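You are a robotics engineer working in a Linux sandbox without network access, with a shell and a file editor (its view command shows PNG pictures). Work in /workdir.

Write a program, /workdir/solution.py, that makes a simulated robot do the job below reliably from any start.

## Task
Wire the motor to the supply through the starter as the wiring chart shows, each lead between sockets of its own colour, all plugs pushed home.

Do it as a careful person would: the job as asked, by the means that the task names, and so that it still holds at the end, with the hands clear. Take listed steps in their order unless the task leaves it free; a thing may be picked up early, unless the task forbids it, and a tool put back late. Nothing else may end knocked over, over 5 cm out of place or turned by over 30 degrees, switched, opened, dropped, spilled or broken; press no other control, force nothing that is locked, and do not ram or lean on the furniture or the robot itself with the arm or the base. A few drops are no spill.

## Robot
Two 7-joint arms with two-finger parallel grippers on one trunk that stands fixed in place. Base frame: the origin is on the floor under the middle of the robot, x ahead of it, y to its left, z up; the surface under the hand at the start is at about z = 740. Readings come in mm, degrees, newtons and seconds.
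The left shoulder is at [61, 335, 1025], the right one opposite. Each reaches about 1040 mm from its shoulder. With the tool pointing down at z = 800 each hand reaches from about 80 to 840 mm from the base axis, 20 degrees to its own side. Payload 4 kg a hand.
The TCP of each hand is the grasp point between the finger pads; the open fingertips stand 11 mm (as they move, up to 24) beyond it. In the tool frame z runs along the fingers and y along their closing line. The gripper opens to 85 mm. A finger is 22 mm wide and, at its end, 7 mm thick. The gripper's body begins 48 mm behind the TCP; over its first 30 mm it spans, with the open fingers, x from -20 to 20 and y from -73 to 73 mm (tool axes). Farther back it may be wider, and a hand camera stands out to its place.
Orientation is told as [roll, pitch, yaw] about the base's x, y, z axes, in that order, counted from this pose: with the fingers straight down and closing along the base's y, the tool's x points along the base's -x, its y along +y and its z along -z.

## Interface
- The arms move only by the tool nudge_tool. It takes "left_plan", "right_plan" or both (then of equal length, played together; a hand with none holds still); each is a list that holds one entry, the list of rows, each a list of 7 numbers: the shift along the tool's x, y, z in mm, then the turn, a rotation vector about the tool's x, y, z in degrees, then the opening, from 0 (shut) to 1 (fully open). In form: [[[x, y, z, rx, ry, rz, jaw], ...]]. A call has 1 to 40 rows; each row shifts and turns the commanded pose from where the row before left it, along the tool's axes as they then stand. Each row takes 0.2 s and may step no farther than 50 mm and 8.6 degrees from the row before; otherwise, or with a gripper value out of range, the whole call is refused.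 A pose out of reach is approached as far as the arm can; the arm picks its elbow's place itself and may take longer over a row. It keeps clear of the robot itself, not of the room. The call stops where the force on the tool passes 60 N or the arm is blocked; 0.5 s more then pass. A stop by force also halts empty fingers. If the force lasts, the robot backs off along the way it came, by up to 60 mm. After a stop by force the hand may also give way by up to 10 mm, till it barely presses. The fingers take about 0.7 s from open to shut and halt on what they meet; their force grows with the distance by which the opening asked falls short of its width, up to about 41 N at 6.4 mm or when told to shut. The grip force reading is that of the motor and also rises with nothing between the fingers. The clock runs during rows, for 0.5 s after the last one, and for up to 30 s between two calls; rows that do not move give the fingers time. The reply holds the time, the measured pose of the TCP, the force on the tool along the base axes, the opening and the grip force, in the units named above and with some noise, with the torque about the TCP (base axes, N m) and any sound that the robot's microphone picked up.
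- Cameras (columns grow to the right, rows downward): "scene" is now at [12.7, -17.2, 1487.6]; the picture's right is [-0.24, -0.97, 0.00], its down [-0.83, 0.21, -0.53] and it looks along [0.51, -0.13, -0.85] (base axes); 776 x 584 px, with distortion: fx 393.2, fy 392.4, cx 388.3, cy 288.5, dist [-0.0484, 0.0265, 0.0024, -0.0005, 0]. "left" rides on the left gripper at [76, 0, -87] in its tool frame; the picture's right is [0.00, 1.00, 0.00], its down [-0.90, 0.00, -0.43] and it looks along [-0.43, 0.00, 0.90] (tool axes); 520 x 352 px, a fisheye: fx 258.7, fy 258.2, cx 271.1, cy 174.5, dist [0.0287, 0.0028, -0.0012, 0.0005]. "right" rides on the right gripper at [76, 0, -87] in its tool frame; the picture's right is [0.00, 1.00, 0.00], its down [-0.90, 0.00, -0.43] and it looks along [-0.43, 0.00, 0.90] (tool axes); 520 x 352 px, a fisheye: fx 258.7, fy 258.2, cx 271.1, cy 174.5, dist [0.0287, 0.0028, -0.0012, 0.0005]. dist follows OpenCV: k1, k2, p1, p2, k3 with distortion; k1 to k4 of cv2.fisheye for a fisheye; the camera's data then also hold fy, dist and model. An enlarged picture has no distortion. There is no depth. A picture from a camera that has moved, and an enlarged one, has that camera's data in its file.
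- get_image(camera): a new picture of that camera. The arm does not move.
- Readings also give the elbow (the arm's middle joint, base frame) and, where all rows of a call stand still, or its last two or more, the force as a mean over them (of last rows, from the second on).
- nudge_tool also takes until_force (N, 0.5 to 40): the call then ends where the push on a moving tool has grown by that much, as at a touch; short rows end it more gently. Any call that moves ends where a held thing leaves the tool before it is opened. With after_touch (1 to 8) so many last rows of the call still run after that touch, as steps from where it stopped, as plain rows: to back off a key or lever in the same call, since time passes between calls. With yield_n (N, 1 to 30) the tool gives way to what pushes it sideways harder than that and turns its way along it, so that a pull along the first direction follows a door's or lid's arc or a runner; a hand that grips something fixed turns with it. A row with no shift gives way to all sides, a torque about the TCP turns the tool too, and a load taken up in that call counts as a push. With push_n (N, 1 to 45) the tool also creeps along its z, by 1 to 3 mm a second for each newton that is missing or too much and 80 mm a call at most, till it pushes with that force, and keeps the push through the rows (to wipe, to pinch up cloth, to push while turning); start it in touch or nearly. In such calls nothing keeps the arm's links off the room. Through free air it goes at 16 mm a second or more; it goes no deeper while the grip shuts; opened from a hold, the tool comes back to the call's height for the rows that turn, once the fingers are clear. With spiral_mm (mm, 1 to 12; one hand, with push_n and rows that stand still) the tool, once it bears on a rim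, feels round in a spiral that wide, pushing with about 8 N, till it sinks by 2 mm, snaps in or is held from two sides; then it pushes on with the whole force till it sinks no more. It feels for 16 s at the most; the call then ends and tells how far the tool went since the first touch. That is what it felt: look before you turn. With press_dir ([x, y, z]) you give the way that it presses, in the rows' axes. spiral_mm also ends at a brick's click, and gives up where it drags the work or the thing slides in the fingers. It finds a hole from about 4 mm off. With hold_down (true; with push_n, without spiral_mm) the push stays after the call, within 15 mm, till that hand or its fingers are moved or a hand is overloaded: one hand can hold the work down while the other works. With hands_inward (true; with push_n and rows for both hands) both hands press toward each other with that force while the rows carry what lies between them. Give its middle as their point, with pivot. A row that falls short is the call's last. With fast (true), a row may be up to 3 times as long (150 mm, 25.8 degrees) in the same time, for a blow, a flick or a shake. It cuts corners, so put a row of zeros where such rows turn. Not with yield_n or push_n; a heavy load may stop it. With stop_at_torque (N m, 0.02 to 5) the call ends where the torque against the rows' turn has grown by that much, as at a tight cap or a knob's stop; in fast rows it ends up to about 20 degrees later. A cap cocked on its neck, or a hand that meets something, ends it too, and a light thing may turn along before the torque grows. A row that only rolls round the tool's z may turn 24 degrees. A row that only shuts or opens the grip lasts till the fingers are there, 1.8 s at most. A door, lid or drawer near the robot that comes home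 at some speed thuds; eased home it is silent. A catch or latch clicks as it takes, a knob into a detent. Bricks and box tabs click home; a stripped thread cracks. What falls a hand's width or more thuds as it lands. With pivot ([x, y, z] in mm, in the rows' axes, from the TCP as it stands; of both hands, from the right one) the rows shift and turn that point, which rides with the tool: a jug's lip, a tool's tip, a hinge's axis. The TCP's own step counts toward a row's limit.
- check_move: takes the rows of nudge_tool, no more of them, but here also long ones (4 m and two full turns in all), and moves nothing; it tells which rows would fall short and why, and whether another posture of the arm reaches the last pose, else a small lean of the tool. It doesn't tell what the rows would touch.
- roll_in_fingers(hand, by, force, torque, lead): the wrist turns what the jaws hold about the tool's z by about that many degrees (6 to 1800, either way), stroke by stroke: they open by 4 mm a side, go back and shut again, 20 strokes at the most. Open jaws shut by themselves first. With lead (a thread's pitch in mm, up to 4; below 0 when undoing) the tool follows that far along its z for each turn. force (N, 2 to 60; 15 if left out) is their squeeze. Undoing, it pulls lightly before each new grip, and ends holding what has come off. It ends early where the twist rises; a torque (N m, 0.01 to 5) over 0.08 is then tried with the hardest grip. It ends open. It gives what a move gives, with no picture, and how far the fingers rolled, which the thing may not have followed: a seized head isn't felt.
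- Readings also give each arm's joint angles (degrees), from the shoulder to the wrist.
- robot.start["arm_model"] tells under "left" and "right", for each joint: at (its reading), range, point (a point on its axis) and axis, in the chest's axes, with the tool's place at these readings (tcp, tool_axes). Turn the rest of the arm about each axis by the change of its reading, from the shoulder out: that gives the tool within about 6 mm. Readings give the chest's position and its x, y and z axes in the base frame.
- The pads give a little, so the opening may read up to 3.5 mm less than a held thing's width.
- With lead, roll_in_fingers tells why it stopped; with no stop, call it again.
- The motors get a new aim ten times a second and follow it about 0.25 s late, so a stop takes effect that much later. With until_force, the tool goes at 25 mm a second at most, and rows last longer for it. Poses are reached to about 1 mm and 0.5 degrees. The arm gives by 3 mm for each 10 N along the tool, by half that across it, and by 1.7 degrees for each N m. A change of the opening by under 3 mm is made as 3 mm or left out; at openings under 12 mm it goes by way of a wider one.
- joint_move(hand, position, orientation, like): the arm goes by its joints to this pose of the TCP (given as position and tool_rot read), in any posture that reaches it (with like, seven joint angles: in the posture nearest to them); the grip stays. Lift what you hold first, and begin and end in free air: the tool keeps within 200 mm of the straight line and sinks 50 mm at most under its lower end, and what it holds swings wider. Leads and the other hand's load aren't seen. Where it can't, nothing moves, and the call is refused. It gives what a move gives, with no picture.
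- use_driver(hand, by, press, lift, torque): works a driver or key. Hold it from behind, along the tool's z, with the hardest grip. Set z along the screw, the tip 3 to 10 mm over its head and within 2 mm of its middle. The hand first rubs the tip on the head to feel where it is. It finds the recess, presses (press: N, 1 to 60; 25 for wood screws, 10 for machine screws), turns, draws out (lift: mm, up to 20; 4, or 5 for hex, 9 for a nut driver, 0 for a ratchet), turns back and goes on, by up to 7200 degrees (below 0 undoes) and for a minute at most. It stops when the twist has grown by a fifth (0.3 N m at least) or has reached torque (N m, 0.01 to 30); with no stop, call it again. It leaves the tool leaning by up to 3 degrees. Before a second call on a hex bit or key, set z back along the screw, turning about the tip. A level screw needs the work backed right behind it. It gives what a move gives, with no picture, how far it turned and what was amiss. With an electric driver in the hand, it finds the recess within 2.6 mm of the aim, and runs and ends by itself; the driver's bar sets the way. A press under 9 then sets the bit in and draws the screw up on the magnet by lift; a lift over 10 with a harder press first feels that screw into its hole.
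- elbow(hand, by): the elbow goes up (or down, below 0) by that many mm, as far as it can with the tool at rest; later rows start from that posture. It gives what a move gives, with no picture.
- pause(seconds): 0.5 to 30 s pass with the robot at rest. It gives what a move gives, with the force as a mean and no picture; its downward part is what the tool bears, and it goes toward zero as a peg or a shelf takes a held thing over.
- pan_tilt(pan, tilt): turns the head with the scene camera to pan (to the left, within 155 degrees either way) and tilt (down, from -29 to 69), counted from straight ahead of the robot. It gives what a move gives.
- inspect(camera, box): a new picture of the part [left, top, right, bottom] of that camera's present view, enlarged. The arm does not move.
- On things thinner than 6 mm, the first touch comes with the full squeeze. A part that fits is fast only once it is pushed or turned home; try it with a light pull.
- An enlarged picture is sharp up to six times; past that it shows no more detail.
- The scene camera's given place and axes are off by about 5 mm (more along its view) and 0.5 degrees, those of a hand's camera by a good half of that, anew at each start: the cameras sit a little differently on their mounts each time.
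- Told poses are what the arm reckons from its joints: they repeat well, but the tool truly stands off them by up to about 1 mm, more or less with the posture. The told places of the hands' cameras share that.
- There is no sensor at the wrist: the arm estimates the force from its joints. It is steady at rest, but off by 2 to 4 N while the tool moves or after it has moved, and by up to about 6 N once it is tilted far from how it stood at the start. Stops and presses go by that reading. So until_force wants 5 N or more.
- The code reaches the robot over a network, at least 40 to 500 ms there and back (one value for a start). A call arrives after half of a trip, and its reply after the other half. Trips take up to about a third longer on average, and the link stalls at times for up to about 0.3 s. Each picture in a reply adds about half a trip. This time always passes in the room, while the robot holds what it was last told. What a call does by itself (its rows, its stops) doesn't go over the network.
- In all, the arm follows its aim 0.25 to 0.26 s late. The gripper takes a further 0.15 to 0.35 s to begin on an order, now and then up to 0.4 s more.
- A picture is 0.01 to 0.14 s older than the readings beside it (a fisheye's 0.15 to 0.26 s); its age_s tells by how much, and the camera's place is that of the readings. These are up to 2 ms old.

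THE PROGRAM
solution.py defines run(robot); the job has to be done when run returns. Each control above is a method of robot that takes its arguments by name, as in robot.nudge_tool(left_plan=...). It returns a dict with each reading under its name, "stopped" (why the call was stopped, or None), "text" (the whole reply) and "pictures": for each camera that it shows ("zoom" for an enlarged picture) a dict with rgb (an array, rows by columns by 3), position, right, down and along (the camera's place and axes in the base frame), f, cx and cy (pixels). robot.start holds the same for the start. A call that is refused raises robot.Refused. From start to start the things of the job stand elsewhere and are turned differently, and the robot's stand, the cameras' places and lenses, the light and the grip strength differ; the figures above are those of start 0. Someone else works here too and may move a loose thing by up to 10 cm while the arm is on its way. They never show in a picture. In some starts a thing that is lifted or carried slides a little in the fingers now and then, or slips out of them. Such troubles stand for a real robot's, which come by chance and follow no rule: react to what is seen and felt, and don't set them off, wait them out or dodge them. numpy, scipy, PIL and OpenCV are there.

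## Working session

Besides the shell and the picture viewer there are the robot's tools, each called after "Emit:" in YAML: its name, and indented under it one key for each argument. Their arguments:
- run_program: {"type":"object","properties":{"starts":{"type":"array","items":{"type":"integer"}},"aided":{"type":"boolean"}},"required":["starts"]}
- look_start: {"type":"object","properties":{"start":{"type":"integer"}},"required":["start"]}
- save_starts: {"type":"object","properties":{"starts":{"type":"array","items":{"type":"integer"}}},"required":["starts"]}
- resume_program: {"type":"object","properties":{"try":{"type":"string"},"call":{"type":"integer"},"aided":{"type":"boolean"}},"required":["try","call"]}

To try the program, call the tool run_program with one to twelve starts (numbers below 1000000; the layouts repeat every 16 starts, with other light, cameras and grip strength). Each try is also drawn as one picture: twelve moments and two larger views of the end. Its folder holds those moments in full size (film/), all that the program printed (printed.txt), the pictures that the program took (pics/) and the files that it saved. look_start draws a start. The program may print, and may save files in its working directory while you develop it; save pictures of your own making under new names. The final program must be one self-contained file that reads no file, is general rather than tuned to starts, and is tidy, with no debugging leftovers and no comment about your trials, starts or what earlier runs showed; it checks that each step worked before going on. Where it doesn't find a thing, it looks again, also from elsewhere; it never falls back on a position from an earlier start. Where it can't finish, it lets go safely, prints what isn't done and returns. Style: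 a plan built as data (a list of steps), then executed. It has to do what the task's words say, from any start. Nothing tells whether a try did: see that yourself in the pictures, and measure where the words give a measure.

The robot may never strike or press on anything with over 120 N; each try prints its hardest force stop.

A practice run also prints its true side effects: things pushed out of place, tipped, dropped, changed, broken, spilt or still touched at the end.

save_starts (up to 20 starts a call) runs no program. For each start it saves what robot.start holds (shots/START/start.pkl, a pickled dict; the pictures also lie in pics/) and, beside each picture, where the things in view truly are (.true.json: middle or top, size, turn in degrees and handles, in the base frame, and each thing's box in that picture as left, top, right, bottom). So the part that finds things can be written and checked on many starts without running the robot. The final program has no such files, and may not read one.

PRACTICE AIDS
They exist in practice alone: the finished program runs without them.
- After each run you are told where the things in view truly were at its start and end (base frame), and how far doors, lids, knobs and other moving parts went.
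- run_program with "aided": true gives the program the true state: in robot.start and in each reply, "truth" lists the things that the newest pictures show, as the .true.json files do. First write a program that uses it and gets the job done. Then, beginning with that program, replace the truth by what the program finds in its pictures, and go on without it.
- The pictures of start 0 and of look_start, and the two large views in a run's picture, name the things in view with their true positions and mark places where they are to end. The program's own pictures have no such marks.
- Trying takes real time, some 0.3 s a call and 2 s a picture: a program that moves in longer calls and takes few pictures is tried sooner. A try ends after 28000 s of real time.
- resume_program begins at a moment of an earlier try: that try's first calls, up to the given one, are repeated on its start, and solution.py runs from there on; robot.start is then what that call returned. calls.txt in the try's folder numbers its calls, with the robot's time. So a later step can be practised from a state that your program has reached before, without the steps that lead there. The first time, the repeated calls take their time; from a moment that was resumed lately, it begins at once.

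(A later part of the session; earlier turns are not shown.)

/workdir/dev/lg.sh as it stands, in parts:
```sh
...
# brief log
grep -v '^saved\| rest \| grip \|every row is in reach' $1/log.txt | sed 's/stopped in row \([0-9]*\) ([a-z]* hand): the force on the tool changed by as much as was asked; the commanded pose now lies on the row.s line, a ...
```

Emit:
run_program:
  starts: [13,7,20,25]

```text
start 13: the program crashed; ended at 222 s after 138 calls; force stops 0; side effects: patch b is still touched; picture: runs/019_start13/film.png
truly, at the start (base frame, mm): yellow lead middle [567.0, 40.0, 743.0]; yellow plug middle [684.0, 50.0, 747.0], turned -96.0 degrees; yellow plug middle [679.0, 5.0, 747.0], turned -96.0 degrees; green lead middle [593.0, 417.0, 743.0]; green plug middle [709.0, 402.0, 747.0], turned -108.0 degrees; green plug middle [695.0, 359.0, 747.0], turned -108.0 degrees; red lead middle [537.0, -119.0, 743.0]; red plug middle [653.0, -118.0, 747.0], turned -98.0 degrees; red plug middle [646.0, -162.0, 747.0], turned -103.0 degrees; blue lead middle [508.0, 264.0, 743.0]; blue plug middle [625.0, 274.0, 747.0], turned -96.0 degrees; blue plug middle [620.0, 229.0, 747.0], turned -96.0 degrees; black lead middle [440.0, -292.0, 743.0]; black plug middle [556.0, -304.0, 747.0], turned -107.0 degrees; black plug middle [542.0, -348.0, 747.0], turned -107.0 degrees; yellow lead middle [542.0, -205.0, 743.0]
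truly, at the end (base frame, mm): yellow lead middle [567.0, 40.0, 743.0]; yellow plug middle [684.0, 50.0, 747.0], turned -96.0 degrees; yellow plug middle [679.0, 5.0, 747.0], turned -96.0 degrees; green lead middle [593.0, 417.0, 743.0]; green plug middle [709.0, 402.0, 747.0], turned -108.0 degrees; green plug middle [695.0, 359.0, 747.0], turned -108.0 degrees; red lead middle [537.0, -119.0, 743.0]; red plug middle [653.0, -118.0, 747.0], turned -98.0 degrees; red plug middle [646.0, -162.0, 747.0], turned -103.0 degrees; blue lead middle [508.0, 264.0, 743.0]; blue plug middle [625.0, 274.0, 747.0], turned -96.0 degrees; blue plug middle [620.0, 229.0, 747.0], turned -96.0 degrees; black lead middle [440.0, -292.0, 743.0]; black plug middle [556.0, -305.0, 747.0], turned -108.0 degrees; black plug middle [542.0, -348.0, 747.0], turned -107.0 degrees; yellow lead middle [542.0, -205.0, 743.0]
Traceback (most recent call last):
  File "solution.py", line 1221, in run
    w.start_lead(('4', 'V'), [p for p in w.map.plugs if p.colour == 'green'])
    ~~~~~~~~~~~~^^^^^^^^^^^^^^^^^^^^^^^^^^^^^^^^^^^^^^^^^^^^^^^^^^^^^^^^^^^^^
  File "solution.py", line 1027, in start_lead
    self.plug_hanging(*choice)
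    ~~~~~~~~~~~~~~~~~^^^^^^^^^
  File "solution.py", line 1012, in plug_hanging
    self.insert(grasp.arm, name)
    ~~~~~~~~~~~^^^^^^^^^^^^^^^^^
  File "solution.py", line 1197, in xinsert
    mouth = back()
  File "solution.py", line 1183, in back
    return self.sight(arm, name) + 0.4 * Z
           ~~~~~~~~~~^^^^^^^^^^^
  File "solution.py", line 867, in sight
    raise Trouble(f'the {colour} plug has slid in the fingers')
<run_path>.Trouble: the green plug has slid in the fingers

start 7: the program crashed; ended at 228 s after 138 calls; force stops 0; side effects: patch b is still touched; picture: runs/019_start7/film.png
truly, at the start (base frame, mm): yellow lead middle [505.0, -92.0, 743.0]; yellow plug middle [622.0, -86.0, 747.0], turned -98.0 degrees; yellow plug middle [615.0, -131.0, 747.0], turned -98.0 degrees; green lead middle [410.0, 149.0, 743.0]; green plug middle [515.0, 199.0, 747.0], turned -76.0 degrees; green plug middle [527.0, 155.0, 747.0], turned -76.0 degrees; red lead middle [437.0, -270.0, 743.0]; red plug middle [553.0, -277.0, 747.0], turned -104.0 degrees; red plug middle [542.0, -321.0, 747.0], turned -104.0 degrees; blue lead middle [420.0, 62.0, 743.0]; blue plug middle [531.0, 99.0, 747.0], turned -83.0 degrees; blue plug middle [537.0, 53.0, 747.0], turned -83.0 degrees; black lead middle [528.0, -566.0, 743.0]; black plug middle [626.0, -502.0, 747.0], turned -68.0 degrees; black plug middle [643.0, -545.0, 747.0], turned -68.0 degrees; yellow lead middle [517.0, -360.0, 743.0]
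truly, at the end (base frame, mm): yellow lead middle [505.0, -92.0, 743.0]; yellow plug middle [622.0, -86.0, 747.0], turned -98.0 degrees; yellow plug middle [615.0, -131.0, 747.0], turned -98.0 degrees; green lead middle [410.0, 149.0, 743.0]; green plug middle [515.0, 199.0, 747.0], turned -76.0 degrees; green plug middle [527.0, 155.0, 747.0], turned -76.0 degrees; red lead middle [437.0, -270.0, 743.0]; red plug middle [553.0, -277.0, 747.0], turned -104.0 degrees; red plug middle [542.0, -321.0, 747.0], turned -104.0 degrees; blue lead middle [420.0, 62.0, 743.0]; blue plug middle [531.0, 99.0, 747.0], turned -83.0 degrees; blue plug middle [537.0, 53.0, 747.0], turned -83.0 degrees; black lead middle [528.0, -566.0, 743.0]; black plug middle [626.0, -502.0, 747.0], turned -68.0 degrees; black plug middle [643.0, -545.0, 747.0], turned -68.0 degrees; yellow lead middle [517.0, -360.0, 743.0]
Traceback (most recent call last):
  File "solution.py", line 1221, in run
    w.start_lead(('4', 'V'), [p for p in w.map.plugs if p.colour == 'green'])
    ~~~~~~~~~~~~^^^^^^^^^^^^^^^^^^^^^^^^^^^^^^^^^^^^^^^^^^^^^^^^^^^^^^^^^^^^^
  File "solution.py", line 1027, in start_lead
    self.plug_hanging(*choice)
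    ~~~~~~~~~~~~~~~~~^^^^^^^^^
  File "solution.py", line 1012, in plug_hanging
    self.insert(grasp.arm, name)
    ~~~~~~~~~~~^^^^^^^^^^^^^^^^^
  File "solution.py", line 1197, in xinsert
    mouth = back()
  File "solution.py", line 1183, in back
    return self.sight(arm, name) + 0.4 * Z
           ~~~~~~~~~~^^^^^^^^^^^
  File "solution.py", line 867, in sight
    raise Trouble(f'the {colour} plug has slid in the fingers')
<run_path>.Trouble: the green plug has slid in the fingers

start 20: the program crashed; ended at 84 s after 52 calls; force stops 0; side effects: patch b is still touched; picture: runs/019_start20/film.png
truly, at the start (base frame, mm): yellow lead middle [404.0, -10.0, 743.0]; yellow plug middle [516.0, 25.0, 747.0], turned -84.0 degrees; yellow plug middle [521.0, -21.0, 747.0], turned -84.0 degrees; green lead middle [406.0, 286.0, 744.0]; green plug middle [511.0, 337.0, 747.0], turned -73.0 degrees; green plug middle [522.0, 294.0, 747.0], turned -78.0 degrees; red lead middle [376.0, -249.0, 744.0]; red plug middle [481.0, -197.0, 747.0], turned -74.0 degrees; red plug middle [493.0, -241.0, 747.0], turned -74.0 degrees; blue lead middle [424.0, 242.0, 744.0]; blue plug middle [538.0, 211.0, 747.0], turned -112.0 degrees; blue plug middle [517.0, 173.0, 747.0], turned -117.0 degrees; black lead middle [499.0, -420.0, 743.0]; black plug middle [609.0, -458.0, 747.0], turned -120.0 degrees; black plug middle [586.0, -498.0, 747.0], turned -120.0 degrees; yellow lead middle [295.0, -281.0, 743.0]
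truly, at the end (base frame, mm): yellow lead middle [404.0, -10.0, 743.0]; yellow plug middle [516.0, 25.0, 747.0], turned -84.0 degrees; yellow plug middle [521.0, -21.0, 747.0], turned -84.0 degrees; green lead middle [406.0, 286.0, 744.0]; green plug middle [511.0, 337.0, 747.0], turned -73.0 degrees; green plug middle [522.0, 294.0, 747.0], turned -78.0 degrees; red lead middle [376.0, -249.0, 744.0]; red plug middle [481.0, -197.0, 747.0], turned -74.0 degrees; red plug middle [493.0, -241.0, 747.0], turned -74.0 degrees; blue lead middle [424.0, 242.0, 744.0]; blue plug middle [538.0, 211.0, 747.0], turned -112.0 degrees; blue plug middle [517.0, 173.0, 747.0], turned -117.0 degrees; black lead middle [499.0, -420.0, 743.0]; black plug middle [609.0, -458.0, 747.0], turned -120.0 degrees; black plug middle [586.0, -498.0, 747.0], turned -120.0 degrees; yellow lead middle [295.0, -281.0, 743.0]
Traceback (most recent call last):
  File "solution.py", line 1221, in run
    w.start_lead(('4', 'V'), [p for p in w.map.plugs if p.colour == 'green'])
    ~~~~~~~~~~~~^^^^^^^^^^^^^^^^^^^^^^^^^^^^^^^^^^^^^^^^^^^^^^^^^^^^^^^^^^^^^
  File "solution.py", line 1027, in start_lead
    self.plug_hanging(*choice)
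    ~~~~~~~~~~~~~~~~~^^^^^^^^^
  File "solution.py", line 1011, in plug_hanging
    grasp.arm.move(pose, gently=True)
    ~~~~~~~~~~~~~~^^^^^^^^^^^^^^^^^^^
  File "solution.py", line 581, in move
    raise Trouble(f'the {self.side} hand did not arrive ({stopped or "out of reach"})')
<run_path>.Trouble: the left hand did not arrive (out of reach)

start 25: the program ran to its end; ended at 238 s after 163 calls; force stops 0; side effects: none; picture: runs/019_start25/film.png
truly, at the start (base frame, mm): yellow lead middle [381.0, 7.0, 743.0]; yellow plug middle [497.0, 18.0, 747.0], turned -96.0 degrees; yellow plug middle [493.0, -27.0, 747.0], turned -96.0 degrees; green lead middle [500.0, 338.0, 743.0]; green plug middle [616.0, 355.0, 747.0], turned -92.0 degrees; green plug middle [614.0, 309.0, 747.0], turned -92.0 degrees; red lead middle [389.0, -201.0, 743.0]; red plug middle [505.0, -187.0, 747.0], turned -94.0 degrees; red plug middle [501.0, -233.0, 747.0], turned -94.0 degrees; blue lead middle [341.0, 205.0, 743.0]; blue plug middle [458.0, 200.0, 747.0], turned -104.0 degrees; blue plug middle [447.0, 155.0, 747.0], turned -104.0 degrees; black lead middle [296.0, -366.0, 743.0]; black plug middle [413.0, -364.0, 747.0], turned -100.0 degrees; black plug middle [405.0, -409.0, 747.0], turned -100.0 degrees; yellow lead middle [324.0, -269.0, 743.0]
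truly, at the end (base frame, mm): yellow lead middle [381.0, 7.0, 743.0]; yellow plug middle [497.0, 18.0, 747.0], turned -96.0 degrees; yellow plug middle [493.0, -27.0, 747.0], turned -96.0 degrees; green lead middle [500.0, 338.0, 743.0]; green plug middle [616.0, 355.0, 747.0], turned -92.0 degrees; green plug middle [614.0, 309.0, 747.0], turned -92.0 degrees; red lead middle [389.0, -201.0, 743.0]; red plug middle [505.0, -187.0, 747.0], turned -94.0 degrees; red plug middle [501.0, -233.0, 747.0], turned -94.0 degrees; blue lead middle [341.0, 205.0, 743.0]; blue plug middle [458.0, 200.0, 747.0], turned -104.0 degrees; blue plug middle [447.0, 155.0, 747.0], turned -104.0 degrees; black lead middle [296.0, -366.0, 743.0]; black plug middle [413.0, -364.0, 747.0], turned -100.0 degrees; black plug middle [405.0, -409.0, 747.0], turned -100.0 degrees; yellow lead middle [324.0, -269.0, 743.0]
```

```bash
cd /workdir && for s in 13 7 25; do echo == $s; grep -E '^X|^calib|sight|gap|  fit|^pick' runs/019_start$s/log.txt | sed 's/  */ /g; s/\[ /[/g; s/ \]/]/g' | cut -c1-260; done; tail -12 runs/019_start20/log.txt | cut -c1-330
```

```text
== 13
calib right [11, 9, 11, 8, 10] [714.2 302.2 739.5] -0.04 [3.8 -1.9 0.5 -0.2 -0.1 -0.2] [-2.9 -1.6 -5.6 0.4 -0.3 -0.6]
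calib left [9, 7, 10, 10, 8] [713.7 301.9 739.7] 0.04 [0.1 0.5 -1.5 0. 0.2 0.1] [-2. -1.6 -5.8 0.4 -0.3 -0.6]
pick right green [-144. -201.3 7.] 21.32 -11.0 0.0 15 0.25
X out tip [-12. -0.2 0.5] yaw/pitch [0. 0.1] F [-0.5 -0.7 -0.5] ["right joints allow a turn about the tool's z of: [360.0, -60.0]"]
 fit [-0.6 0.6 -0. 0.1]
 sight 4 0.06 [0. 0.8 0.7]
X A 0 tip [-0.8 0.6 -0.4] yaw/pitch [0.2 0.1] F [-1.5 0.4 -1.4] ["right joints allow a turn about the tool's z of: [360.0, -60.0]"]
X A 2 tip [1.1 0. -0.8] yaw/pitch [0.2 0.1] F [-0.6 -1.2 -0.5] ["right joints allow a turn about the tool's z of: [360.0, -60.0]"]
X A 4 tip [3.4 -0.2 -0.5] yaw/pitch [0.2 0.1] F [-0.6 -1.3 -1.2] ["right joints allow a turn about the tool's z of: [360.0, -60.0]"]
X A 6 tip [5. -0.5 -0.7] yaw/pitch [0.2 0.1] F [-1.9 -0.5 -1.3] ["right joints allow a turn about the tool's z of: [360.0, -60.0]"]
X A 8 tip [6.1 -0.1 -0.8] yaw/pitch [0.2 -0.1] F [-5.5 -1. -0.6] ["right joints allow a turn about the tool's z of: [360.0, -60.0]"]
X A 10 tip [7. -0.1 -1.1] yaw/pitch [0.1 -0.4] F [-8.6 -2.2 -0.2] ["right joints allow a turn about the tool's z of: [360.0, -60.0]"]
X A 12 tip [9.8 -0.1 -1.4] yaw/pitch [0.2 -0.2] F [-7.4 -0.6 -0.6] ["right joints allow a turn about the tool's z of: [360.0, -50.0]"]
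X A 14 tip [11.5 0. -1.4] yaw/pitch [0.2 -0.3] F [-7.2 -1.1 -0.9] ["right joints allow a turn about the tool's z of: [360.0, -50.0]"]
X A 16 tip [11.9 0. -1.4] yaw/pitch [0.2 -0.4] F [-10.5 -1.6 0.3] ["right joints allow a turn about the tool's z of: [360.0, -50.0]"]
X A 18 tip [12.4 -0. -1.6] yaw/pitch [0.1 -0.6] F [-14. -2.1 1.3] ["right joints allow a turn about the tool's z of: [360.0, -50.0]"]
X A 20 tip [12.9 -0. -2.1] yaw/pitch [0.1 -0.8] F [-16.3 -2.7 2.4] ["right joints allow a turn about the tool's z of: [360.0, -50.0]"]
X A 22 tip [13.3 0.1 -2.5] yaw/pitch [0.1 -1.1] F [-19.9 -3.7 3.9] ["right joints allow a turn about the tool's z of: [360.0, -50.0]"]
X A 24 tip [13.8 0.2 -2.7] yaw/pitch [0.2 -1.3] F [-22.4 -4.1 4.9] ["right joints allow a turn about the tool's z of: [360.0, -50.0]"]
X A 26 tip [13.9 0.2 -2.7] yaw/pitch [0.2 -1.5] F [-25.1 -4.9 5.7] ["right joints allow a turn about the tool's z of: [360.0, -50.0]"]
X A 28 tip [14.8 0. -3.1] yaw/pitch [0.1 -1.7] F [-29.9 -6. 6.2] ["right joints allow a turn about the tool's z of: [360.0, -50.0]"]
X A 30 tip [16.2 0. -3.3] yaw/pitch [0.2 -1.8] F [-30.2 -5.7 6.9] ["right joints allow a turn about the tool's z of: [360.0, -50.0]"]
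X out tip [-11.2 -0.7 -0.6] yaw/pitch [0.1 0.1] F [1.6 0.1 -0.9] ["right joints allow a turn about the tool's z of: [360.0, -60.0]"]
 fit [-2.4 -0.2 -1.6 -0.2]
 sight 4 0.06 [0. 0.7 0.5]
X B (0, 1.5) tip [1.7 0.4 1.3] yaw/pitch [-0.1 -0.4] F [-0.8 1.1 0.2] ["right joints allow a turn about the tool's z of: [360.0, -50.0]", "stopped in row 13 (right hand): the force on the tool changed by as much as was asked; the commanded pose now lies on the
X out tip [-11.8 0.1 -0.1] yaw/pitch [-0.1 0.1] F [2.5 1.3 -1.2] ["right joints allow a turn about the tool's z of: [360.0, -60.0]"]
 fit [0.4 -0.4 -0. -0.1]
 sight 4 0.06 [0. 0.4 0.7]
X B (0, -1.5) tip [10.8 -0.1 -1.7] yaw/pitch [-0.5 -0.2] F [-6.2 -0.6 0.] ["right joints allow a turn about the tool's z of: [360.0, -50.0]"]
X out tip [-12.7 -0.2 -0.1] yaw/pitch [-0.5 0.1] F [1.3 0.7 0.5] ["right joints allow a turn about the tool's z of: [360.0, -60.0]"]
 fit [-0.2 0. 0. 0.]
 sight 4 0.06 [0. 0.6 0.5]
X B (1.5, 0) tip [1.8 2.2 -0.5] yaw/pitch [0.2 -0.3] F [-0.1 -1.1 0.2] ["right joints allow a turn about the tool's z of: [360.0, -50.0]", "stopped in row 13 (right hand): the force on the tool changed by as much as was asked; the commanded pose now lies on th
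X out tip [-11.9 -0.6 0.5] yaw/pitch [-0.3 0.3] F [0.2 0.3 -1.2] ["right joints allow a turn about the tool's z of: [360.0, -60.0]"]
 fit [-0. 0.1 0. -0.1]
 sight 4 0.06 [0. 0.6 0.6]
X B (-1.5, 0) tip [10.1 -0.1 -1.2] yaw/pitch [-0.1 -0.2] F [-6.3 0.6 -1.6] ["right joints allow a turn about the tool's z of: [360.0, -50.0]"]
X out tip [-11.8 -0.7 0.3] yaw/pitch [-0.4 0.3] F [2.6 -0.6 -0.6] ["right joints allow a turn about the tool's z of: [360.0, -60.0]"]
 fit [-0.2 -0.3 1.1 -0.]
 sight 4 0.06 [0. 0.4 0.4]
X B (0, 2.5) tip [1.6 0.4 2.6] yaw/pitch [-0.3 -0.2] F [-1.6 -0.7 -0.5] ["right joints allow a turn about the tool's z of: [360.0, -60.0]", "stopped in row 14 (right hand): the force on the tool changed by as much as was asked; the commanded pose now lies on t
X out tip [-11.6 -0.7 0.5] yaw/pitch [-0.3 0.1] F [-0.1 0.1 -0.1] ["right joints allow a turn about the tool's z of: [360.0, -60.0]"]
 fit [0.2 0.3 -0.1 0.1]
 sight 4 0.07 [0. 0.4 0.5]
X B (0, -2.5) tip [10.9 0. -1.4] yaw/pitch [-0.2 -0.1] F [-7.2 -1. 2.2] ["right joints allow a turn about the tool's z of: [360.0, -50.0]"]
X out tip [-11.7 -1. 0.8] yaw/pitch [-0.3 0.1] F [1.6 0.3 -2.1] ["right joints allow a turn about the tool's z of: [360.0, -60.0]"]
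 fit [0.3 -0.2 -0.4 -0.]
 sight 4 0.06 [0. 0.6 0.6]
X C (0, -3.5) tip [14.8 -0.3 -2.2] yaw/pitch [0.1 -3.] F [-2.2 -0.6 -0.1] ["right joints allow a turn about the tool's z of: [360.0, -50.0]", 'the right tool went since the first touch: [13.0, 0.4, 2.5]', 'stopped in row 2 (right hand): it sank and bears again
X out tip [-11.5 -0.9 0.3] yaw/pitch [-0.5 -0.2] F [1.3 -0.1 -0.2] ["right joints allow a turn about the tool's z of: [360.0, -60.0]"]
 fit [-0.2 -0.1 -0.6 -0.]
 sight 4 0.06 [0. 0.4 0.5]
X C (3, 2) tip [14.5 -0.4 -2.3] yaw/pitch [-1. -3.5] F [-1.5 -1.2 -0.9] ["right joints allow a turn about the tool's z of: [360.0, -50.0]", 'the right tool went since the first touch: [13.7, -2.9, -1.9]', 'stopped in row 2 (right hand): it sank and bears again
X out tip [-11.4 -0.1 0.4] yaw/pitch [-0.1 0.1] F [1.3 0.6 -1.2] ["right joints allow a turn about the tool's z of: [360.0, -60.0]"]
 fit [-0.4 0.3 -1.2 0.1]
 sight 4 0.05 [0. 0.5 0.4]
X D -8 tip [6.9 0. -2.1] yaw/pitch [-0.2 -8.5] F [-2.7 0. -3.1] ["right joints allow a turn about the tool's z of: [360.0, -40.0]", "stopped in row 19 (right hand): the force on the tool changed by as much as was asked; the commanded pose now lies on the row's
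X D push -8.0 tip [9.1 0.2 -3.1] yaw/pitch [0.1 -10.2] F [-32.1 -6. 0.5] ["right joints allow a turn about the tool's z of: [350.0, -40.0]"]
X D push -6.0 tip [19.2 -0.1 -2.3] yaw/pitch [-0. -6.8] F [-16.2 -2. -2.8] ["right joints allow a turn about the tool's z of: [360.0, -40.0]"]
X D push -4.0 tip [20.1 0.2 -1.9] yaw/pitch [-0. -4.8] F [-14.2 -2.8 -1.8] ["right joints allow a turn about the tool's z of: [360.0, -40.0]"]
X D push -2.0 tip [20.1 0.1 -1.4] yaw/pitch [0. -2.8] F [-16. -3.3 -1.] ["right joints allow a turn about the tool's z of: [360.0, -50.0]"]
X D push -0.0 tip [20.3 0.2 -0.6] yaw/pitch [0.1 -0.9] F [-15.3 -3.6 0.5] ["right joints allow a turn about the tool's z of: [360.0, -50.0]"]
X out tip [-11.3 0.8 2.5] yaw/pitch [0.1 0.7] F [0.7 -1.5 -0.2] ["right joints allow a turn about the tool's z of: [360.0, -60.0]"]
 fit [-8.3 0.2 3.5 0.2]
 sight 4 0.09 [0. 0.6 0.7]
== 7
calib right [9, 10, 11, 8, 10] [664.4 151.2 739.6] 0.0 [3. -1.5 2.8 -0.3 -0. 0.] [1.1 1.4 -1.2 -0.2 0.6 -0.1]
calib left [9, 6, 10, 10, 7] [663.8 151.4 739.9] 0.08 [0.4 -0.4 3.2 0.1 0.2 -0.3] [1.6 1.5 -1.5 -0.2 0.6 -0.2]
pick right green [-44.8 -204.3 7.] 0.65 -11.0 0.0 15 0.25
X out tip [-11.9 -0.3 1.9] yaw/pitch [0. 0.] F [-0.2 3.6 -0.1] ["right joints allow a turn about the tool's z of: [360.0, -60.0]"]
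 fit [-2.3 -0.3 -0.6 0.1]
 sight 4 0.09 [0. 0.2 0.6]
X A 0 tip [0.1 0.6 -0.6] yaw/pitch [0.2 0.2] F [-0.6 3.1 -1.1] ["right joints allow a turn about the tool's z of: [360.0, -50.0]"]
X A 2 tip [1.9 -0. -0.4] yaw/pitch [0.1 0.2] F [-2.2 2.6 -2.2] ["right joints allow a turn about the tool's z of: [360.0, -50.0]"]
X A 4 tip [3.7 -0.1 -0.5] yaw/pitch [-0. 0.1] F [-2. 2.1 -3.1] ["right joints allow a turn about the tool's z of: [360.0, -50.0]"]
X A 6 tip [5.3 -0.1 -0.5] yaw/pitch [0.1 0.] F [-4. 2.4 -3.1] ["right joints allow a turn about the tool's z of: [360.0, -50.0]"]
X A 8 tip [6.7 -0. -0.6] yaw/pitch [-0. -0.1] F [-5.1 1.5 -3.5] ["right joints allow a turn about the tool's z of: [360.0, -50.0]"]
X A 10 tip [9. -0.3 -0.5] yaw/pitch [-0. -0.3] F [-4.7 1.2 -3.6] ["right joints allow a turn about the tool's z of: [360.0, -50.0]"]
X A 12 tip [10.9 0.1 -0.6] yaw/pitch [-0. -0.3] F [-4.4 3.1 -3.2] ["right joints allow a turn about the tool's z of: [360.0, -50.0]"]
X A 14 tip [11.7 -0.1 -0.5] yaw/pitch [0. -0.4] F [-6.7 3.1 -2.3] ["right joints allow a turn about the tool's z of: [360.0, -50.0]"]
X A 16 tip [12.8 -0. -0.9] yaw/pitch [0. -0.5] F [-8.7 2.6 -1.3] ["right joints allow a turn about the tool's z of: [360.0, -50.0]"]
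X A 18 tip [13.8 -0.1 -0.5] yaw/pitch [0. -0.5] F [-10.1 2.5 -0.5] ["right joints allow a turn about the tool's z of: [360.0, -50.0]"]
X A 20 tip [16.2 -0.3 -0.6] yaw/pitch [-0.1 -0.6] F [-10.8 2.7 0.3] SNAP ["right joints allow a turn about the tool's z of: [360.0, -50.0]", 'heard: snap']
X A 22 tip [17.6 0.1 -0.8] yaw/pitch [0. -0.6] F [-11.9 2.5 0.7] ["right joints allow a turn about the tool's z of: [360.0, -50.0]"]
X A 24 tip [17.7 0.1 -1.3] yaw/pitch [0. -0.9] F [-15.5 2.4 1.9] ["right joints allow a turn about the tool's z of: [360.0, -50.0]"]
X A 26 tip [17.8 0.1 -1.4] yaw/pitch [0. -1.2] F [-19.3 2.2 1.6] ["right joints allow a turn about the tool's z of: [360.0, -50.0]"]
X A 28 tip [17.7 0. -1.5] yaw/pitch [0.1 -1.5] F [-23.3 2.2 2.6] ["right joints allow a turn about the tool's z of: [360.0, -50.0]"]
X A 30 tip [18.9 -0.1 -1.6] yaw/pitch [0. -1.6] F [-24.5 2.4 1.6] ["right joints allow a turn about the tool's z of: [360.0, -50.0]"]
X out tip [-11.1 -0.2 2.5] yaw/pitch [0.1 0.1] F [0.7 2.4 -0.1] ["right joints allow a turn about the tool's z of: [360.0, -60.0]", 'heard: pop']
 fit [-1.4 0. 4.2 0.]
 sight 4 0.11 [0. 0.4 0.2]
X B (0, 1.5) tip [0.2 0.2 1.6] yaw/pitch [0.2 -0.2] F [-3.4 1.7 -1.] ["right joints allow a turn about the tool's z of: [360.0, -60.0]", "stopped in row 10 (right hand): the force on the tool changed by as much as was asked; the commanded pose now lies on the 
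X out tip [-11.3 -0.4 0.6] yaw/pitch [0.2 0.3] F [-0.6 2.1 -0.6] ["right joints allow a turn about the tool's z of: [360.0, -60.0]"]
 fit [-0.3 -0.1 -0.6 0.2]
 sight 4 0.1 [0. 0.2 0.2]
X B (0, -1.5) tip [11.2 -0.2 -1.1] yaw/pitch [0.5 -0.2] F [-6. 1.9 3.2] ["right joints allow a turn about the tool's z of: [360.0, -60.0]"]
X out tip [-12.4 -0.4 -0.1] yaw/pitch [0.4 -0.1] F [0.5 2.2 -0.6] ["right joints allow a turn about the tool's z of: [360.0, -60.0]"]
 fit [-0.1 0.4 -1.2 0.]
 sight 4 0.09 [0. 0.6 0.4]
X B (1.5, 0) tip [11.5 0.2 -0.8] yaw/pitch [0.1 -0.3] F [-8.9 -0.7 0.3] ["right joints allow a turn about the tool's z of: [360.0, -50.0]"]
X out tip [-11.8 0.6 -0.4] yaw/pitch [0.4 -0.] F [0. 0.7 -1.8] ["right joints allow a turn about the tool's z of: [360.0, -60.0]"]
 fit [0.5 -0.3 0.1 -0.5]
 sight 4 0.1 [0. 0.4 0.3]
X B (-1.5, 0) tip [11.6 -0.1 -0.7] yaw/pitch [0.1 -0.1] F [-6.5 3.6 -0.9] ["right joints allow a turn about the tool's z of: [360.0, -50.0]"]
X out tip [-11.6 -0.6 0.2] yaw/pitch [-0.1 0.3] F [2.1 1.7 -2.] ["right joints allow a turn about the tool's z of: [360.0, -60.0]"]
 fit [-0.1 -0.3 -0.2 0.]
 sight 4 0.1 [0. 0.2 0.4]
X B (0, 2.5) tip [0.2 -0.5 2.1] yaw/pitch [0. -0.6] F [-0.4 1.6 -1.5] ["right joints allow a turn about the tool's z of: [360.0, -60.0]", "stopped in row 11 (right hand): the force on the tool changed by as much as was asked; the commanded pose now lies on the
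X out tip [-11.7 0.4 -0.1] yaw/pitch [-0.1 0.3] F [0.8 3.2 -1.1] ["right joints allow a turn about the tool's z of: [360.0, -60.0]"]
 fit [0.2 0.6 0. 0.1]
 sight 4 0.09 [0. 0.7 0.4]
X B (0, -2.5) tip [0.9 0.1 -2.2] yaw/pitch [-0. 0.1] F [-2.2 2.8 1.] ["right joints allow a turn about the tool's z of: [360.0, -60.0]", "stopped in row 12 (right hand): the force on the tool changed by as much as was asked; the commanded pose now lies on the 
X out tip [-12. -0.2 0.3] yaw/pitch [0.1 0.1] F [2.8 1.4 0.4] ["right joints allow a turn about the tool's z of: [360.0, -60.0]"]
 fit [-0.6 -0.2 0. 0.]
 sight 4 0.09 [0. 0.4 0.2]
X C (0, -3.5) tip [16.8 -0.3 -0.8] yaw/pitch [0.5 -1.7] F [-2.3 2.9 -1.2] SNAP ["right joints allow a turn about the tool's z of: [360.0, -50.0]", 'the right tool went since the first touch: [17.4, -0.4, 4.3]', 'heard: snap', 'stopped in row 2 (right hand): it
X out tip [-11.8 0.5 0.] yaw/pitch [0.1 -0.1] F [1.1 1.7 -0.6] ["right joints allow a turn about the tool's z of: [360.0, -60.0]", 'heard: pop']
 fit [0.6 -0.3 -0.1 0.1]
 sight 4 0.1 [0. 0.2 0.5]
X C (3, 2) tip [17.6 -0.2 -1.7] yaw/pitch [0.2 -2.5] F [-1.7 1.8 -2.2] SNAP ["right joints allow a turn about the tool's z of: [360.0, -50.0]", 'the right tool went since the first touch: [17.7, -3.1, -1.7]', 'heard: snap', 'stopped in row 2 (right hand): it s
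X out tip [-11.8 -0.1 -0.4] yaw/pitch [0.3 -0.2] F [2.6 1.1 -2.6] ["right joints allow a turn about the tool's z of: [360.0, -60.0]", 'heard: pop']
 fit [-0.5 0.2 -0.9 -0.]
 sight 4 0.1 [0. 0.2 0.3]
X D -8 tip [5.7 -0.1 -1.2] yaw/pitch [0.1 -8.3] F [-2. 1.8 -4.3] ["right joints allow a turn about the tool's z of: [360.0, -50.0]", "stopped in row 18 (right hand): the force on the tool changed by as much as was asked; the commanded pose now lies on the row'
X D push -8.0 tip [18.8 -0. -2.2] yaw/pitch [0.3 -9.1] F [-18. 0.1 -5.2] ["right joints allow a turn about the tool's z of: [360.0, -40.0]"]
X D push -6.0 tip [20.6 0. -1.] yaw/pitch [0.2 -6.9] F [-12.2 1. -5.5] ["right joints allow a turn about the tool's z of: [360.0, -40.0]"]
X D push -4.0 tip [20.7 0.2 -0.7] yaw/pitch [0.2 -4.9] F [-12.9 1.7 -3.2] ["right joints allow a turn about the tool's z of: [360.0, -50.0]"]
X D push -2.0 tip [20.7 0.1 0.1] yaw/pitch [0.2 -3.] F [-14.2 2.1 -2.5] ["right joints allow a turn about the tool's z of: [360.0, -50.0]"]
X D push -0.0 tip [20.8 -0. 0.6] yaw/pitch [0.2 -1.2] F [-14. 2.1 -0.5] ["right joints allow a turn about the tool's z of: [360.0, -50.0]"]
X out tip [-11.7 -0.5 2.1] yaw/pitch [0.1 0.2] F [1.9 3.7 -0.5] ["right joints allow a turn about the tool's z of: [360.0, -60.0]"]
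 fit [-12.6 -0.2 3.8 -0.]
 sight 4 0.15 [0. 0.3 0.2]
== 25
calib right [11, 9, 11, 8, 10] [562.7 253.1 739.7] 0.27 [3.9 1.6 1.8 -0.1 -0. -0.1] [-2. 0.3 -4.2 -0.1 -0.7 -0.1]
calib left [9, 6, 10, 10, 8] [563.5 252.9 739.8] 0.16 [1.4 0.8 1.4 0.2 0.1 -0.2] [-2.6 0.3 -4.2 -0. -0.7 -0.]
pick right green [-39.7 -184. 7.] -4.7 -11.0 0.0 15 0.25
X out tip [-12. 1.4 -0.2] yaw/pitch [0.2 0.3] F [1.3 -0.7 0.2] ["right joints allow a turn about the tool's z of: [360.0, -70.0]"]
 fit [-0.1 0.6 0.7 0.3]
 sight V 0.07 [0. 0.4 0.5]
X A 0 tip [0.4 -0.5 0.6] yaw/pitch [0.5 0.1] F [0.6 -0.2 -0.1] ["right joints allow a turn about the tool's z of: [360.0, -70.0]"]
X A 2 tip [1.9 0. -0.3] yaw/pitch [0.4 0.] F [0.5 -1.2 -0.7] ["right joints allow a turn about the tool's z of: [360.0, -60.0]"]
X A 4 tip [4.1 -0.4 0.2] yaw/pitch [0.4 0.] F [-0. -1. -0.7] ["right joints allow a turn about the tool's z of: [360.0, -60.0]"]
X A 6 tip [5.8 -0.5 -0.] yaw/pitch [0.4 -0.1] F [-1.2 -1. 0.5] ["right joints allow a turn about the tool's z of: [360.0, -60.0]"]
X A 8 tip [7.4 -0.3 -0.1] yaw/pitch [0.4 -0.1] F [-2.5 -1.2 -0.1] ["right joints allow a turn about the tool's z of: [360.0, -60.0]"]
X A 10 tip [10.1 -0.2 -0.3] yaw/pitch [0.5 0.] F [-2. -0.6 1.] ["right joints allow a turn about the tool's z of: [360.0, -60.0]"]
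X A 12 tip [10.8 -0.1 -0.1] yaw/pitch [0.5 -0.1] F [-3.5 -0.2 1.6] ["right joints allow a turn about the tool's z of: [360.0, -60.0]"]
X A 14 tip [11.9 -0.3 -0.2] yaw/pitch [0.5 -0.2] F [-7. 0.5 2.1] ["right joints allow a turn about the tool's z of: [360.0, -60.0]"]
X A 16 tip [12.9 -0.2 -0.3] yaw/pitch [0.4 -0.4] F [-9.6 -1.2 2.7] ["right joints allow a turn about the tool's z of: [360.0, -60.0]"]
X A 18 tip [15.4 -0.2 -0.5] yaw/pitch [0.4 -0.3] F [-7.8 -0.1 2.2] ["right joints allow a turn about the tool's z of: [360.0, -60.0]"]
X A 20 tip [16.9 -0.3 -0.4] yaw/pitch [0.4 -0.3] F [-7.6 -1. 2.7] SNAP ["right joints allow a turn about the tool's z of: [360.0, -60.0]", 'heard: snap']
X A 22 tip [17.2 -0.3 -0.7] yaw/pitch [0.4 -0.6] F [-11.1 -1. 3.8] ["right joints allow a turn about the tool's z of: [360.0, -60.0]"]
X A 24 tip [17.3 -0.3 -0.8] yaw/pitch [0.4 -0.8] F [-15.1 -0.6 5.4] ["right joints allow a turn about the tool's z of: [360.0, -60.0]"]
X A 26 tip [17.3 -0.3 -1.1] yaw/pitch [0.4 -1.1] F [-18.8 -0.5 6.6] ["right joints allow a turn about the tool's z of: [360.0, -60.0]"]
X A 28 tip [17.3 -0.3 -1.2] yaw/pitch [0.3 -1.3] F [-22.6 -0.7 7.8] ["right joints allow a turn about the tool's z of: [360.0, -60.0]"]
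X A 30 tip [17.5 -0.2 -1.4] yaw/pitch [0.4 -1.6] F [-26.2 -0.8 9.] ["right joints allow a turn about the tool's z of: [360.0, -60.0]"]
X out tip [-10.3 0.4 0.1] yaw/pitch [0.3 0.1] F [1.7 0.3 1.] ["right joints allow a turn about the tool's z of: [360.0, -70.0]", 'heard: pop']
 fit [-0.5 -0. 1.4 -0.1]
 sight V 0.08 [0. 0.2 0.4]
X B (0, 1.5) tip [0.3 0.1 1.1] yaw/pitch [0.2 -0.] F [0.8 0.3 0.9] ["right joints allow a turn about the tool's z of: [360.0, -70.0]", "stopped in row 12 (right hand): the force on the tool changed by as much as was asked; the commanded pose now lies on the ro
X out tip [-11. 0.3 0.2] yaw/pitch [0.2 -0.] F [1.7 -0.1 0.4] ["right joints allow a turn about the tool's z of: [360.0, -70.0]"]
 fit [0.5 0.2 -1.3 0.]
 sight V 0.07 [0. 0.4 0.7]
X B (0, -1.5) tip [11.7 -0.1 -0.8] yaw/pitch [0.4 0.2] F [-3.9 0.9 4.6] ["right joints allow a turn about the tool's z of: [360.0, -60.0]"]
X out tip [-12.8 -0.4 -0.4] yaw/pitch [0.4 0.2] F [2.1 0.5 -0.1] ["right joints allow a turn about the tool's z of: [360.0, -70.0]"]
 fit [-0.4 0. 0.1 -0.2]
 sight V 0.07 [0. 0.4 0.4]
X B (1.5, 0) tip [11.4 0.1 -0.7] yaw/pitch [-0.1 -0.6] F [-4.3 -2.3 3.3] ["right joints allow a turn about the tool's z of: [360.0, -60.0]"]
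X out tip [-12. -0.3 -1.5] yaw/pitch [0.2 -0.3] F [1.3 0.2 0.3] ["right joints allow a turn about the tool's z of: [360.0, -70.0]"]
 fit [-0.2 -0.4 0. -0.2]
 sight V 0.07 [0. 0.2 0.4]
X B (-1.5, 0) tip [11.3 -0.1 -0.8] yaw/pitch [0.2 -0.1] F [-6. 2.4 2.4] ["right joints allow a turn about the tool's z of: [360.0, -60.0]"]
X out tip [-12.5 0.2 -0.7] yaw/pitch [-0. 0.1] F [1.5 0.1 0.7] ["right joints allow a turn about the tool's z of: [360.0, -70.0]"]
 fit [-0.1 0.1 -0. 0.1]
 sight V 0.08 [0. 0.2 0.2]
X B (0, 2.5) tip [-0. 0.2 2.2] yaw/pitch [0.2 -0.2] F [0.8 0.3 1.2] ["right joints allow a turn about the tool's z of: [360.0, -60.0]", "stopped in row 11 (right hand): the force on the tool changed by as much as was asked; the commanded pose now lies on the r
X out tip [-11.9 0.3 -0.6] yaw/pitch [0.2 0.3] F [2.9 -0.7 0.5] ["right joints allow a turn about the tool's z of: [360.0, -70.0]"]
 fit [-0.2 -0.2 0.1 -0.2]
 sight V 0.08 [0. 0.2 0.2]
X B (0, -2.5) tip [0.1 -0.8 -2.3] yaw/pitch [-0.4 -0.1] F [2.3 1.2 0.3] ["right joints allow a turn about the tool's z of: [360.0, -60.0]", "stopped in row 11 (right hand): the force on the tool changed by as much as was asked; the commanded pose now lies on t
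X out tip [-11.7 0.3 -1.] yaw/pitch [0.1 -0.1] F [1. -0.4 -0.1] ["right joints allow a turn about the tool's z of: [360.0, -70.0]"]
 fit [0.5 0.2 -0.5 0.1]
 sight V 0.07 [0. 0.3 0.4]
X C (0, -3.5) tip [17.3 -0.2 -1.1] yaw/pitch [0.5 -2.5] F [-0.2 -0.7 0.8] SNAP ["right joints allow a turn about the tool's z of: [360.0, -60.0]", 'the right tool went since the first touch: [17.8, -0.1, 4.6]', 'heard: snap', 'stopped in row 2 (right hand): it
X out tip [-11.7 -0.4 -0.4] yaw/pitch [-0.1 0.] F [2.7 0.4 -0.1] ["right joints allow a turn about the tool's z of: [360.0, -70.0]", 'heard: pop']
 fit [-0.2 0.2 -0.2 0.1]
 sight V 0.06 [0. 0.3 0.6]
X C (3, 2) tip [17.2 -0. -1.4] yaw/pitch [0.2 -2.5] F [0.8 -0.3 1.8] SNAP ["right joints allow a turn about the tool's z of: [360.0, -60.0]", 'the right tool went since the first touch: [17.6, -3.5, -1.4]', 'heard: snap', 'stopped in row 2 (right hand): it san
X out tip [-12.1 -0.6 -0.3] yaw/pitch [0.2 -0.1] F [3. -1. 0.1] ["right joints allow a turn about the tool's z of: [360.0, -70.0]", 'heard: pop']
 fit [-0.1 -0.1 -0.8 0.]
 sight V 0.07 [0. 0.2 0.3]
X D -8 tip [6. 0.1 -1.3] yaw/pitch [0.1 -8.5] F [1.4 -0.1 1.2] ["right joints allow a turn about the tool's z of: [360.0, -50.0]", "stopped in row 19 (right hand): the force on the tool changed by as much as was asked; the commanded pose now lies on the row's 
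X D push -8.0 tip [6.2 0. -2.5] yaw/pitch [0.3 -10.5] F [-35.7 -0.7 5.9] ["right joints allow a turn about the tool's z of: [360.0, -50.0]"]
X D push -6.0 tip [19.4 0. -2.7] yaw/pitch [0.3 -7.] F [-12.4 -0.3 -3.6] SNAP ["right joints allow a turn about the tool's z of: [360.0, -50.0]", 'heard: snap']
X out tip [-12.2 0.2 1.] yaw/pitch [-0. 0.3] F [2.1 0.7 1.2] ["right joints allow a turn about the tool's z of: [360.0, -60.0]", 'heard: pop']
 fit [-4.4 -0.3 1.4 -0.2]
 sight V 0.09 [0. 0.2 0.1]
X D 8 tip [2.9 -0.1 0.3] yaw/pitch [-0.3 7.9] F [1.7 -0.4 0.8] ["right joints allow a turn about the tool's z of: [270.0, -170.0]", "stopped in row 15 (right hand): the force on the tool changed by as much as was asked; the commanded pose now lies on the row's
X D push 8.0 tip [5.4 -0.1 -1.7] yaw/pitch [0.1 6.2] F [-37.7 -2.6 11.4] ["right joints allow a turn about the tool's z of: [270.0, -80.0]"]
X D push 6.0 tip [6.7 -0.2 -3.1] yaw/pitch [0.1 4.2] F [-35.7 -1.7 7.1] ["right joints allow a turn about the tool's z of: [360.0, -70.0]"]
X D push 4.0 tip [7.4 -0.3 -4.4] yaw/pitch [0.2 2.1] F [-33.3 -2.1 5.6] ["right joints allow a turn about the tool's z of: [360.0, -70.0]"]
X D push 2.0 tip [8. -0.2 -4.8] yaw/pitch [0.3 0.2] F [-31.2 -1.3 4.6] ["right joints allow a turn about the tool's z of: [360.0, -60.0]"]
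X D push 0.0 tip [9. -0.1 -4.7] yaw/pitch [0.5 -2.1] F [-30.4 -1.3 2.8] ["right joints allow a turn about the tool's z of: [360.0, -60.0]"]
X out tip [-11.9 0.4 0.3] yaw/pitch [0.4 0.5] F [1. -0.6 0.7] ["right joints allow a turn about the tool's z of: [360.0, -70.0]"]
 fit [-1.6 0.1 -5. -0.1]
 sight V 0.06 [0. 0.4 0.7]
X E tip [12.1 -0.1 -1.4] yaw/pitch [-0.4 -0.3] F [-3.7 0.7 -0.8] ["right joints allow a turn about the tool's z of: [360.0, -60.0]"]
 fit [-5.3 0.3 0. -0.2]
 gap V [5.3 -0.3 0.] 0.09
X E clasped tip [11. -0.5 -1.1] yaw/pitch [0.1 -0.1] F [1.4 -0.1 1.2] ["right joints allow a turn about the tool's z of: [360.0, -60.0]"]
X E push tip [17. -0.6 -1.4] yaw/pitch [0.2 -0.9] F [-18.6 0.2 5.3] SNAP ["right joints allow a turn about the tool's z of: [360.0, -60.0]", 'heard: snap']
 fit [0.7 -0.1 0. -0.1]
 gap V [-0.7 0.1 0.] 0.09
survey {} 16 red -83 -448 15 1.00; red -70 -493 15 1.00; red -96 -382 -1 1.00; red -95 -337 -2 1.00; yel -48 -227 6 1.00; yel -156 -503 2 1.00; yel -43 -273 5 1.00; yel -153 -549 3 1.00; gre -125 -146 -28 0.99; gre -147 -187 -29 0.99; gre -52 84 17 0.98; gre -42 41 11 0.98; blu -29 -40 -22 0.98; blu -46 -79 -26 1.00; bla 21 -749
  check left 13 every row is in reach
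chosen 22.99 ['4', array([-188.8, -646.3,    0. ])]
pick left green [-147.9 -187.1    7. ] -29.0 -11.0 0.0 15 0.25
  t66.5 l go 14 [-161.1 -178.8  114.6] [-29.  15.   0.] rot [0.4 0.  0.2] e [ 0.6  0.6 -0.5] F [0.5 0.3 1.3] w 25.2 0.1 j [ -2  38 -58 120  63  41 112]
  seen [ 1.7 -0.4  0. ] -0.5 1.0
  t69.8 l go 1 [-160.  -180.1   79.8] [-29.5  15.    0. ] rot [-0.1  0.2  0. ] e [-0.1 -0.5 -0.3] F [ 0.4 -0.9  1.9] w 24.8 0.0 j [  2  41 -53 122  72  37 105]
  t73.0 l go 12 [-160.6 -180.4   25.9] [-29.5  15.    0. ] rot [-0.1  0.   0.1] e [-0.7 -0.8  0.8] F [-0.3 -0.6  3.3] w 25.2 0.6 j [  8  46 -44 124  87  32  90]
  t74.4 l grip [-160.4 -179.9   26.3] [-29.5  15.    0. ] rot [-0.1  0.   0.1] e [-0.5 -0.3  1.2] F [0.4 1.6 5.1] w 13.6 32.4 j [  8  46 -44 124  87  32  90]
  t75.8 l go 3 [-161.  -180.    75.3] [-29.5  15.    0. ] rot [-0.1  0.   0.2] e [-1.1 -0.4  0.2] F [-1.2  0.  -0.7] w 13.6 32.7 j [  3  41 -51 122  72  35 104]
  t79.4 l go 14 [-103.1 -213.1  450. ] [-36.7  35.    0. ] rot [-0.3  0.3  0.1] e [ 0.8  1.2 -0. ] F [0.6 0.4 1.4] w 13.2 33.0 j [-34  23 -99  88  39  64 150]
  t83.6 l go 17 [-165.8 -680.   451.1] [-66.7  55.    0. ] rot [0.6 0.2 0.4] e [5.1 7.6 1.1] F [ 0.9 18.4  0. ] w 13.2 32.6 j [ 46  50 -65  46  67  52 153]
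```

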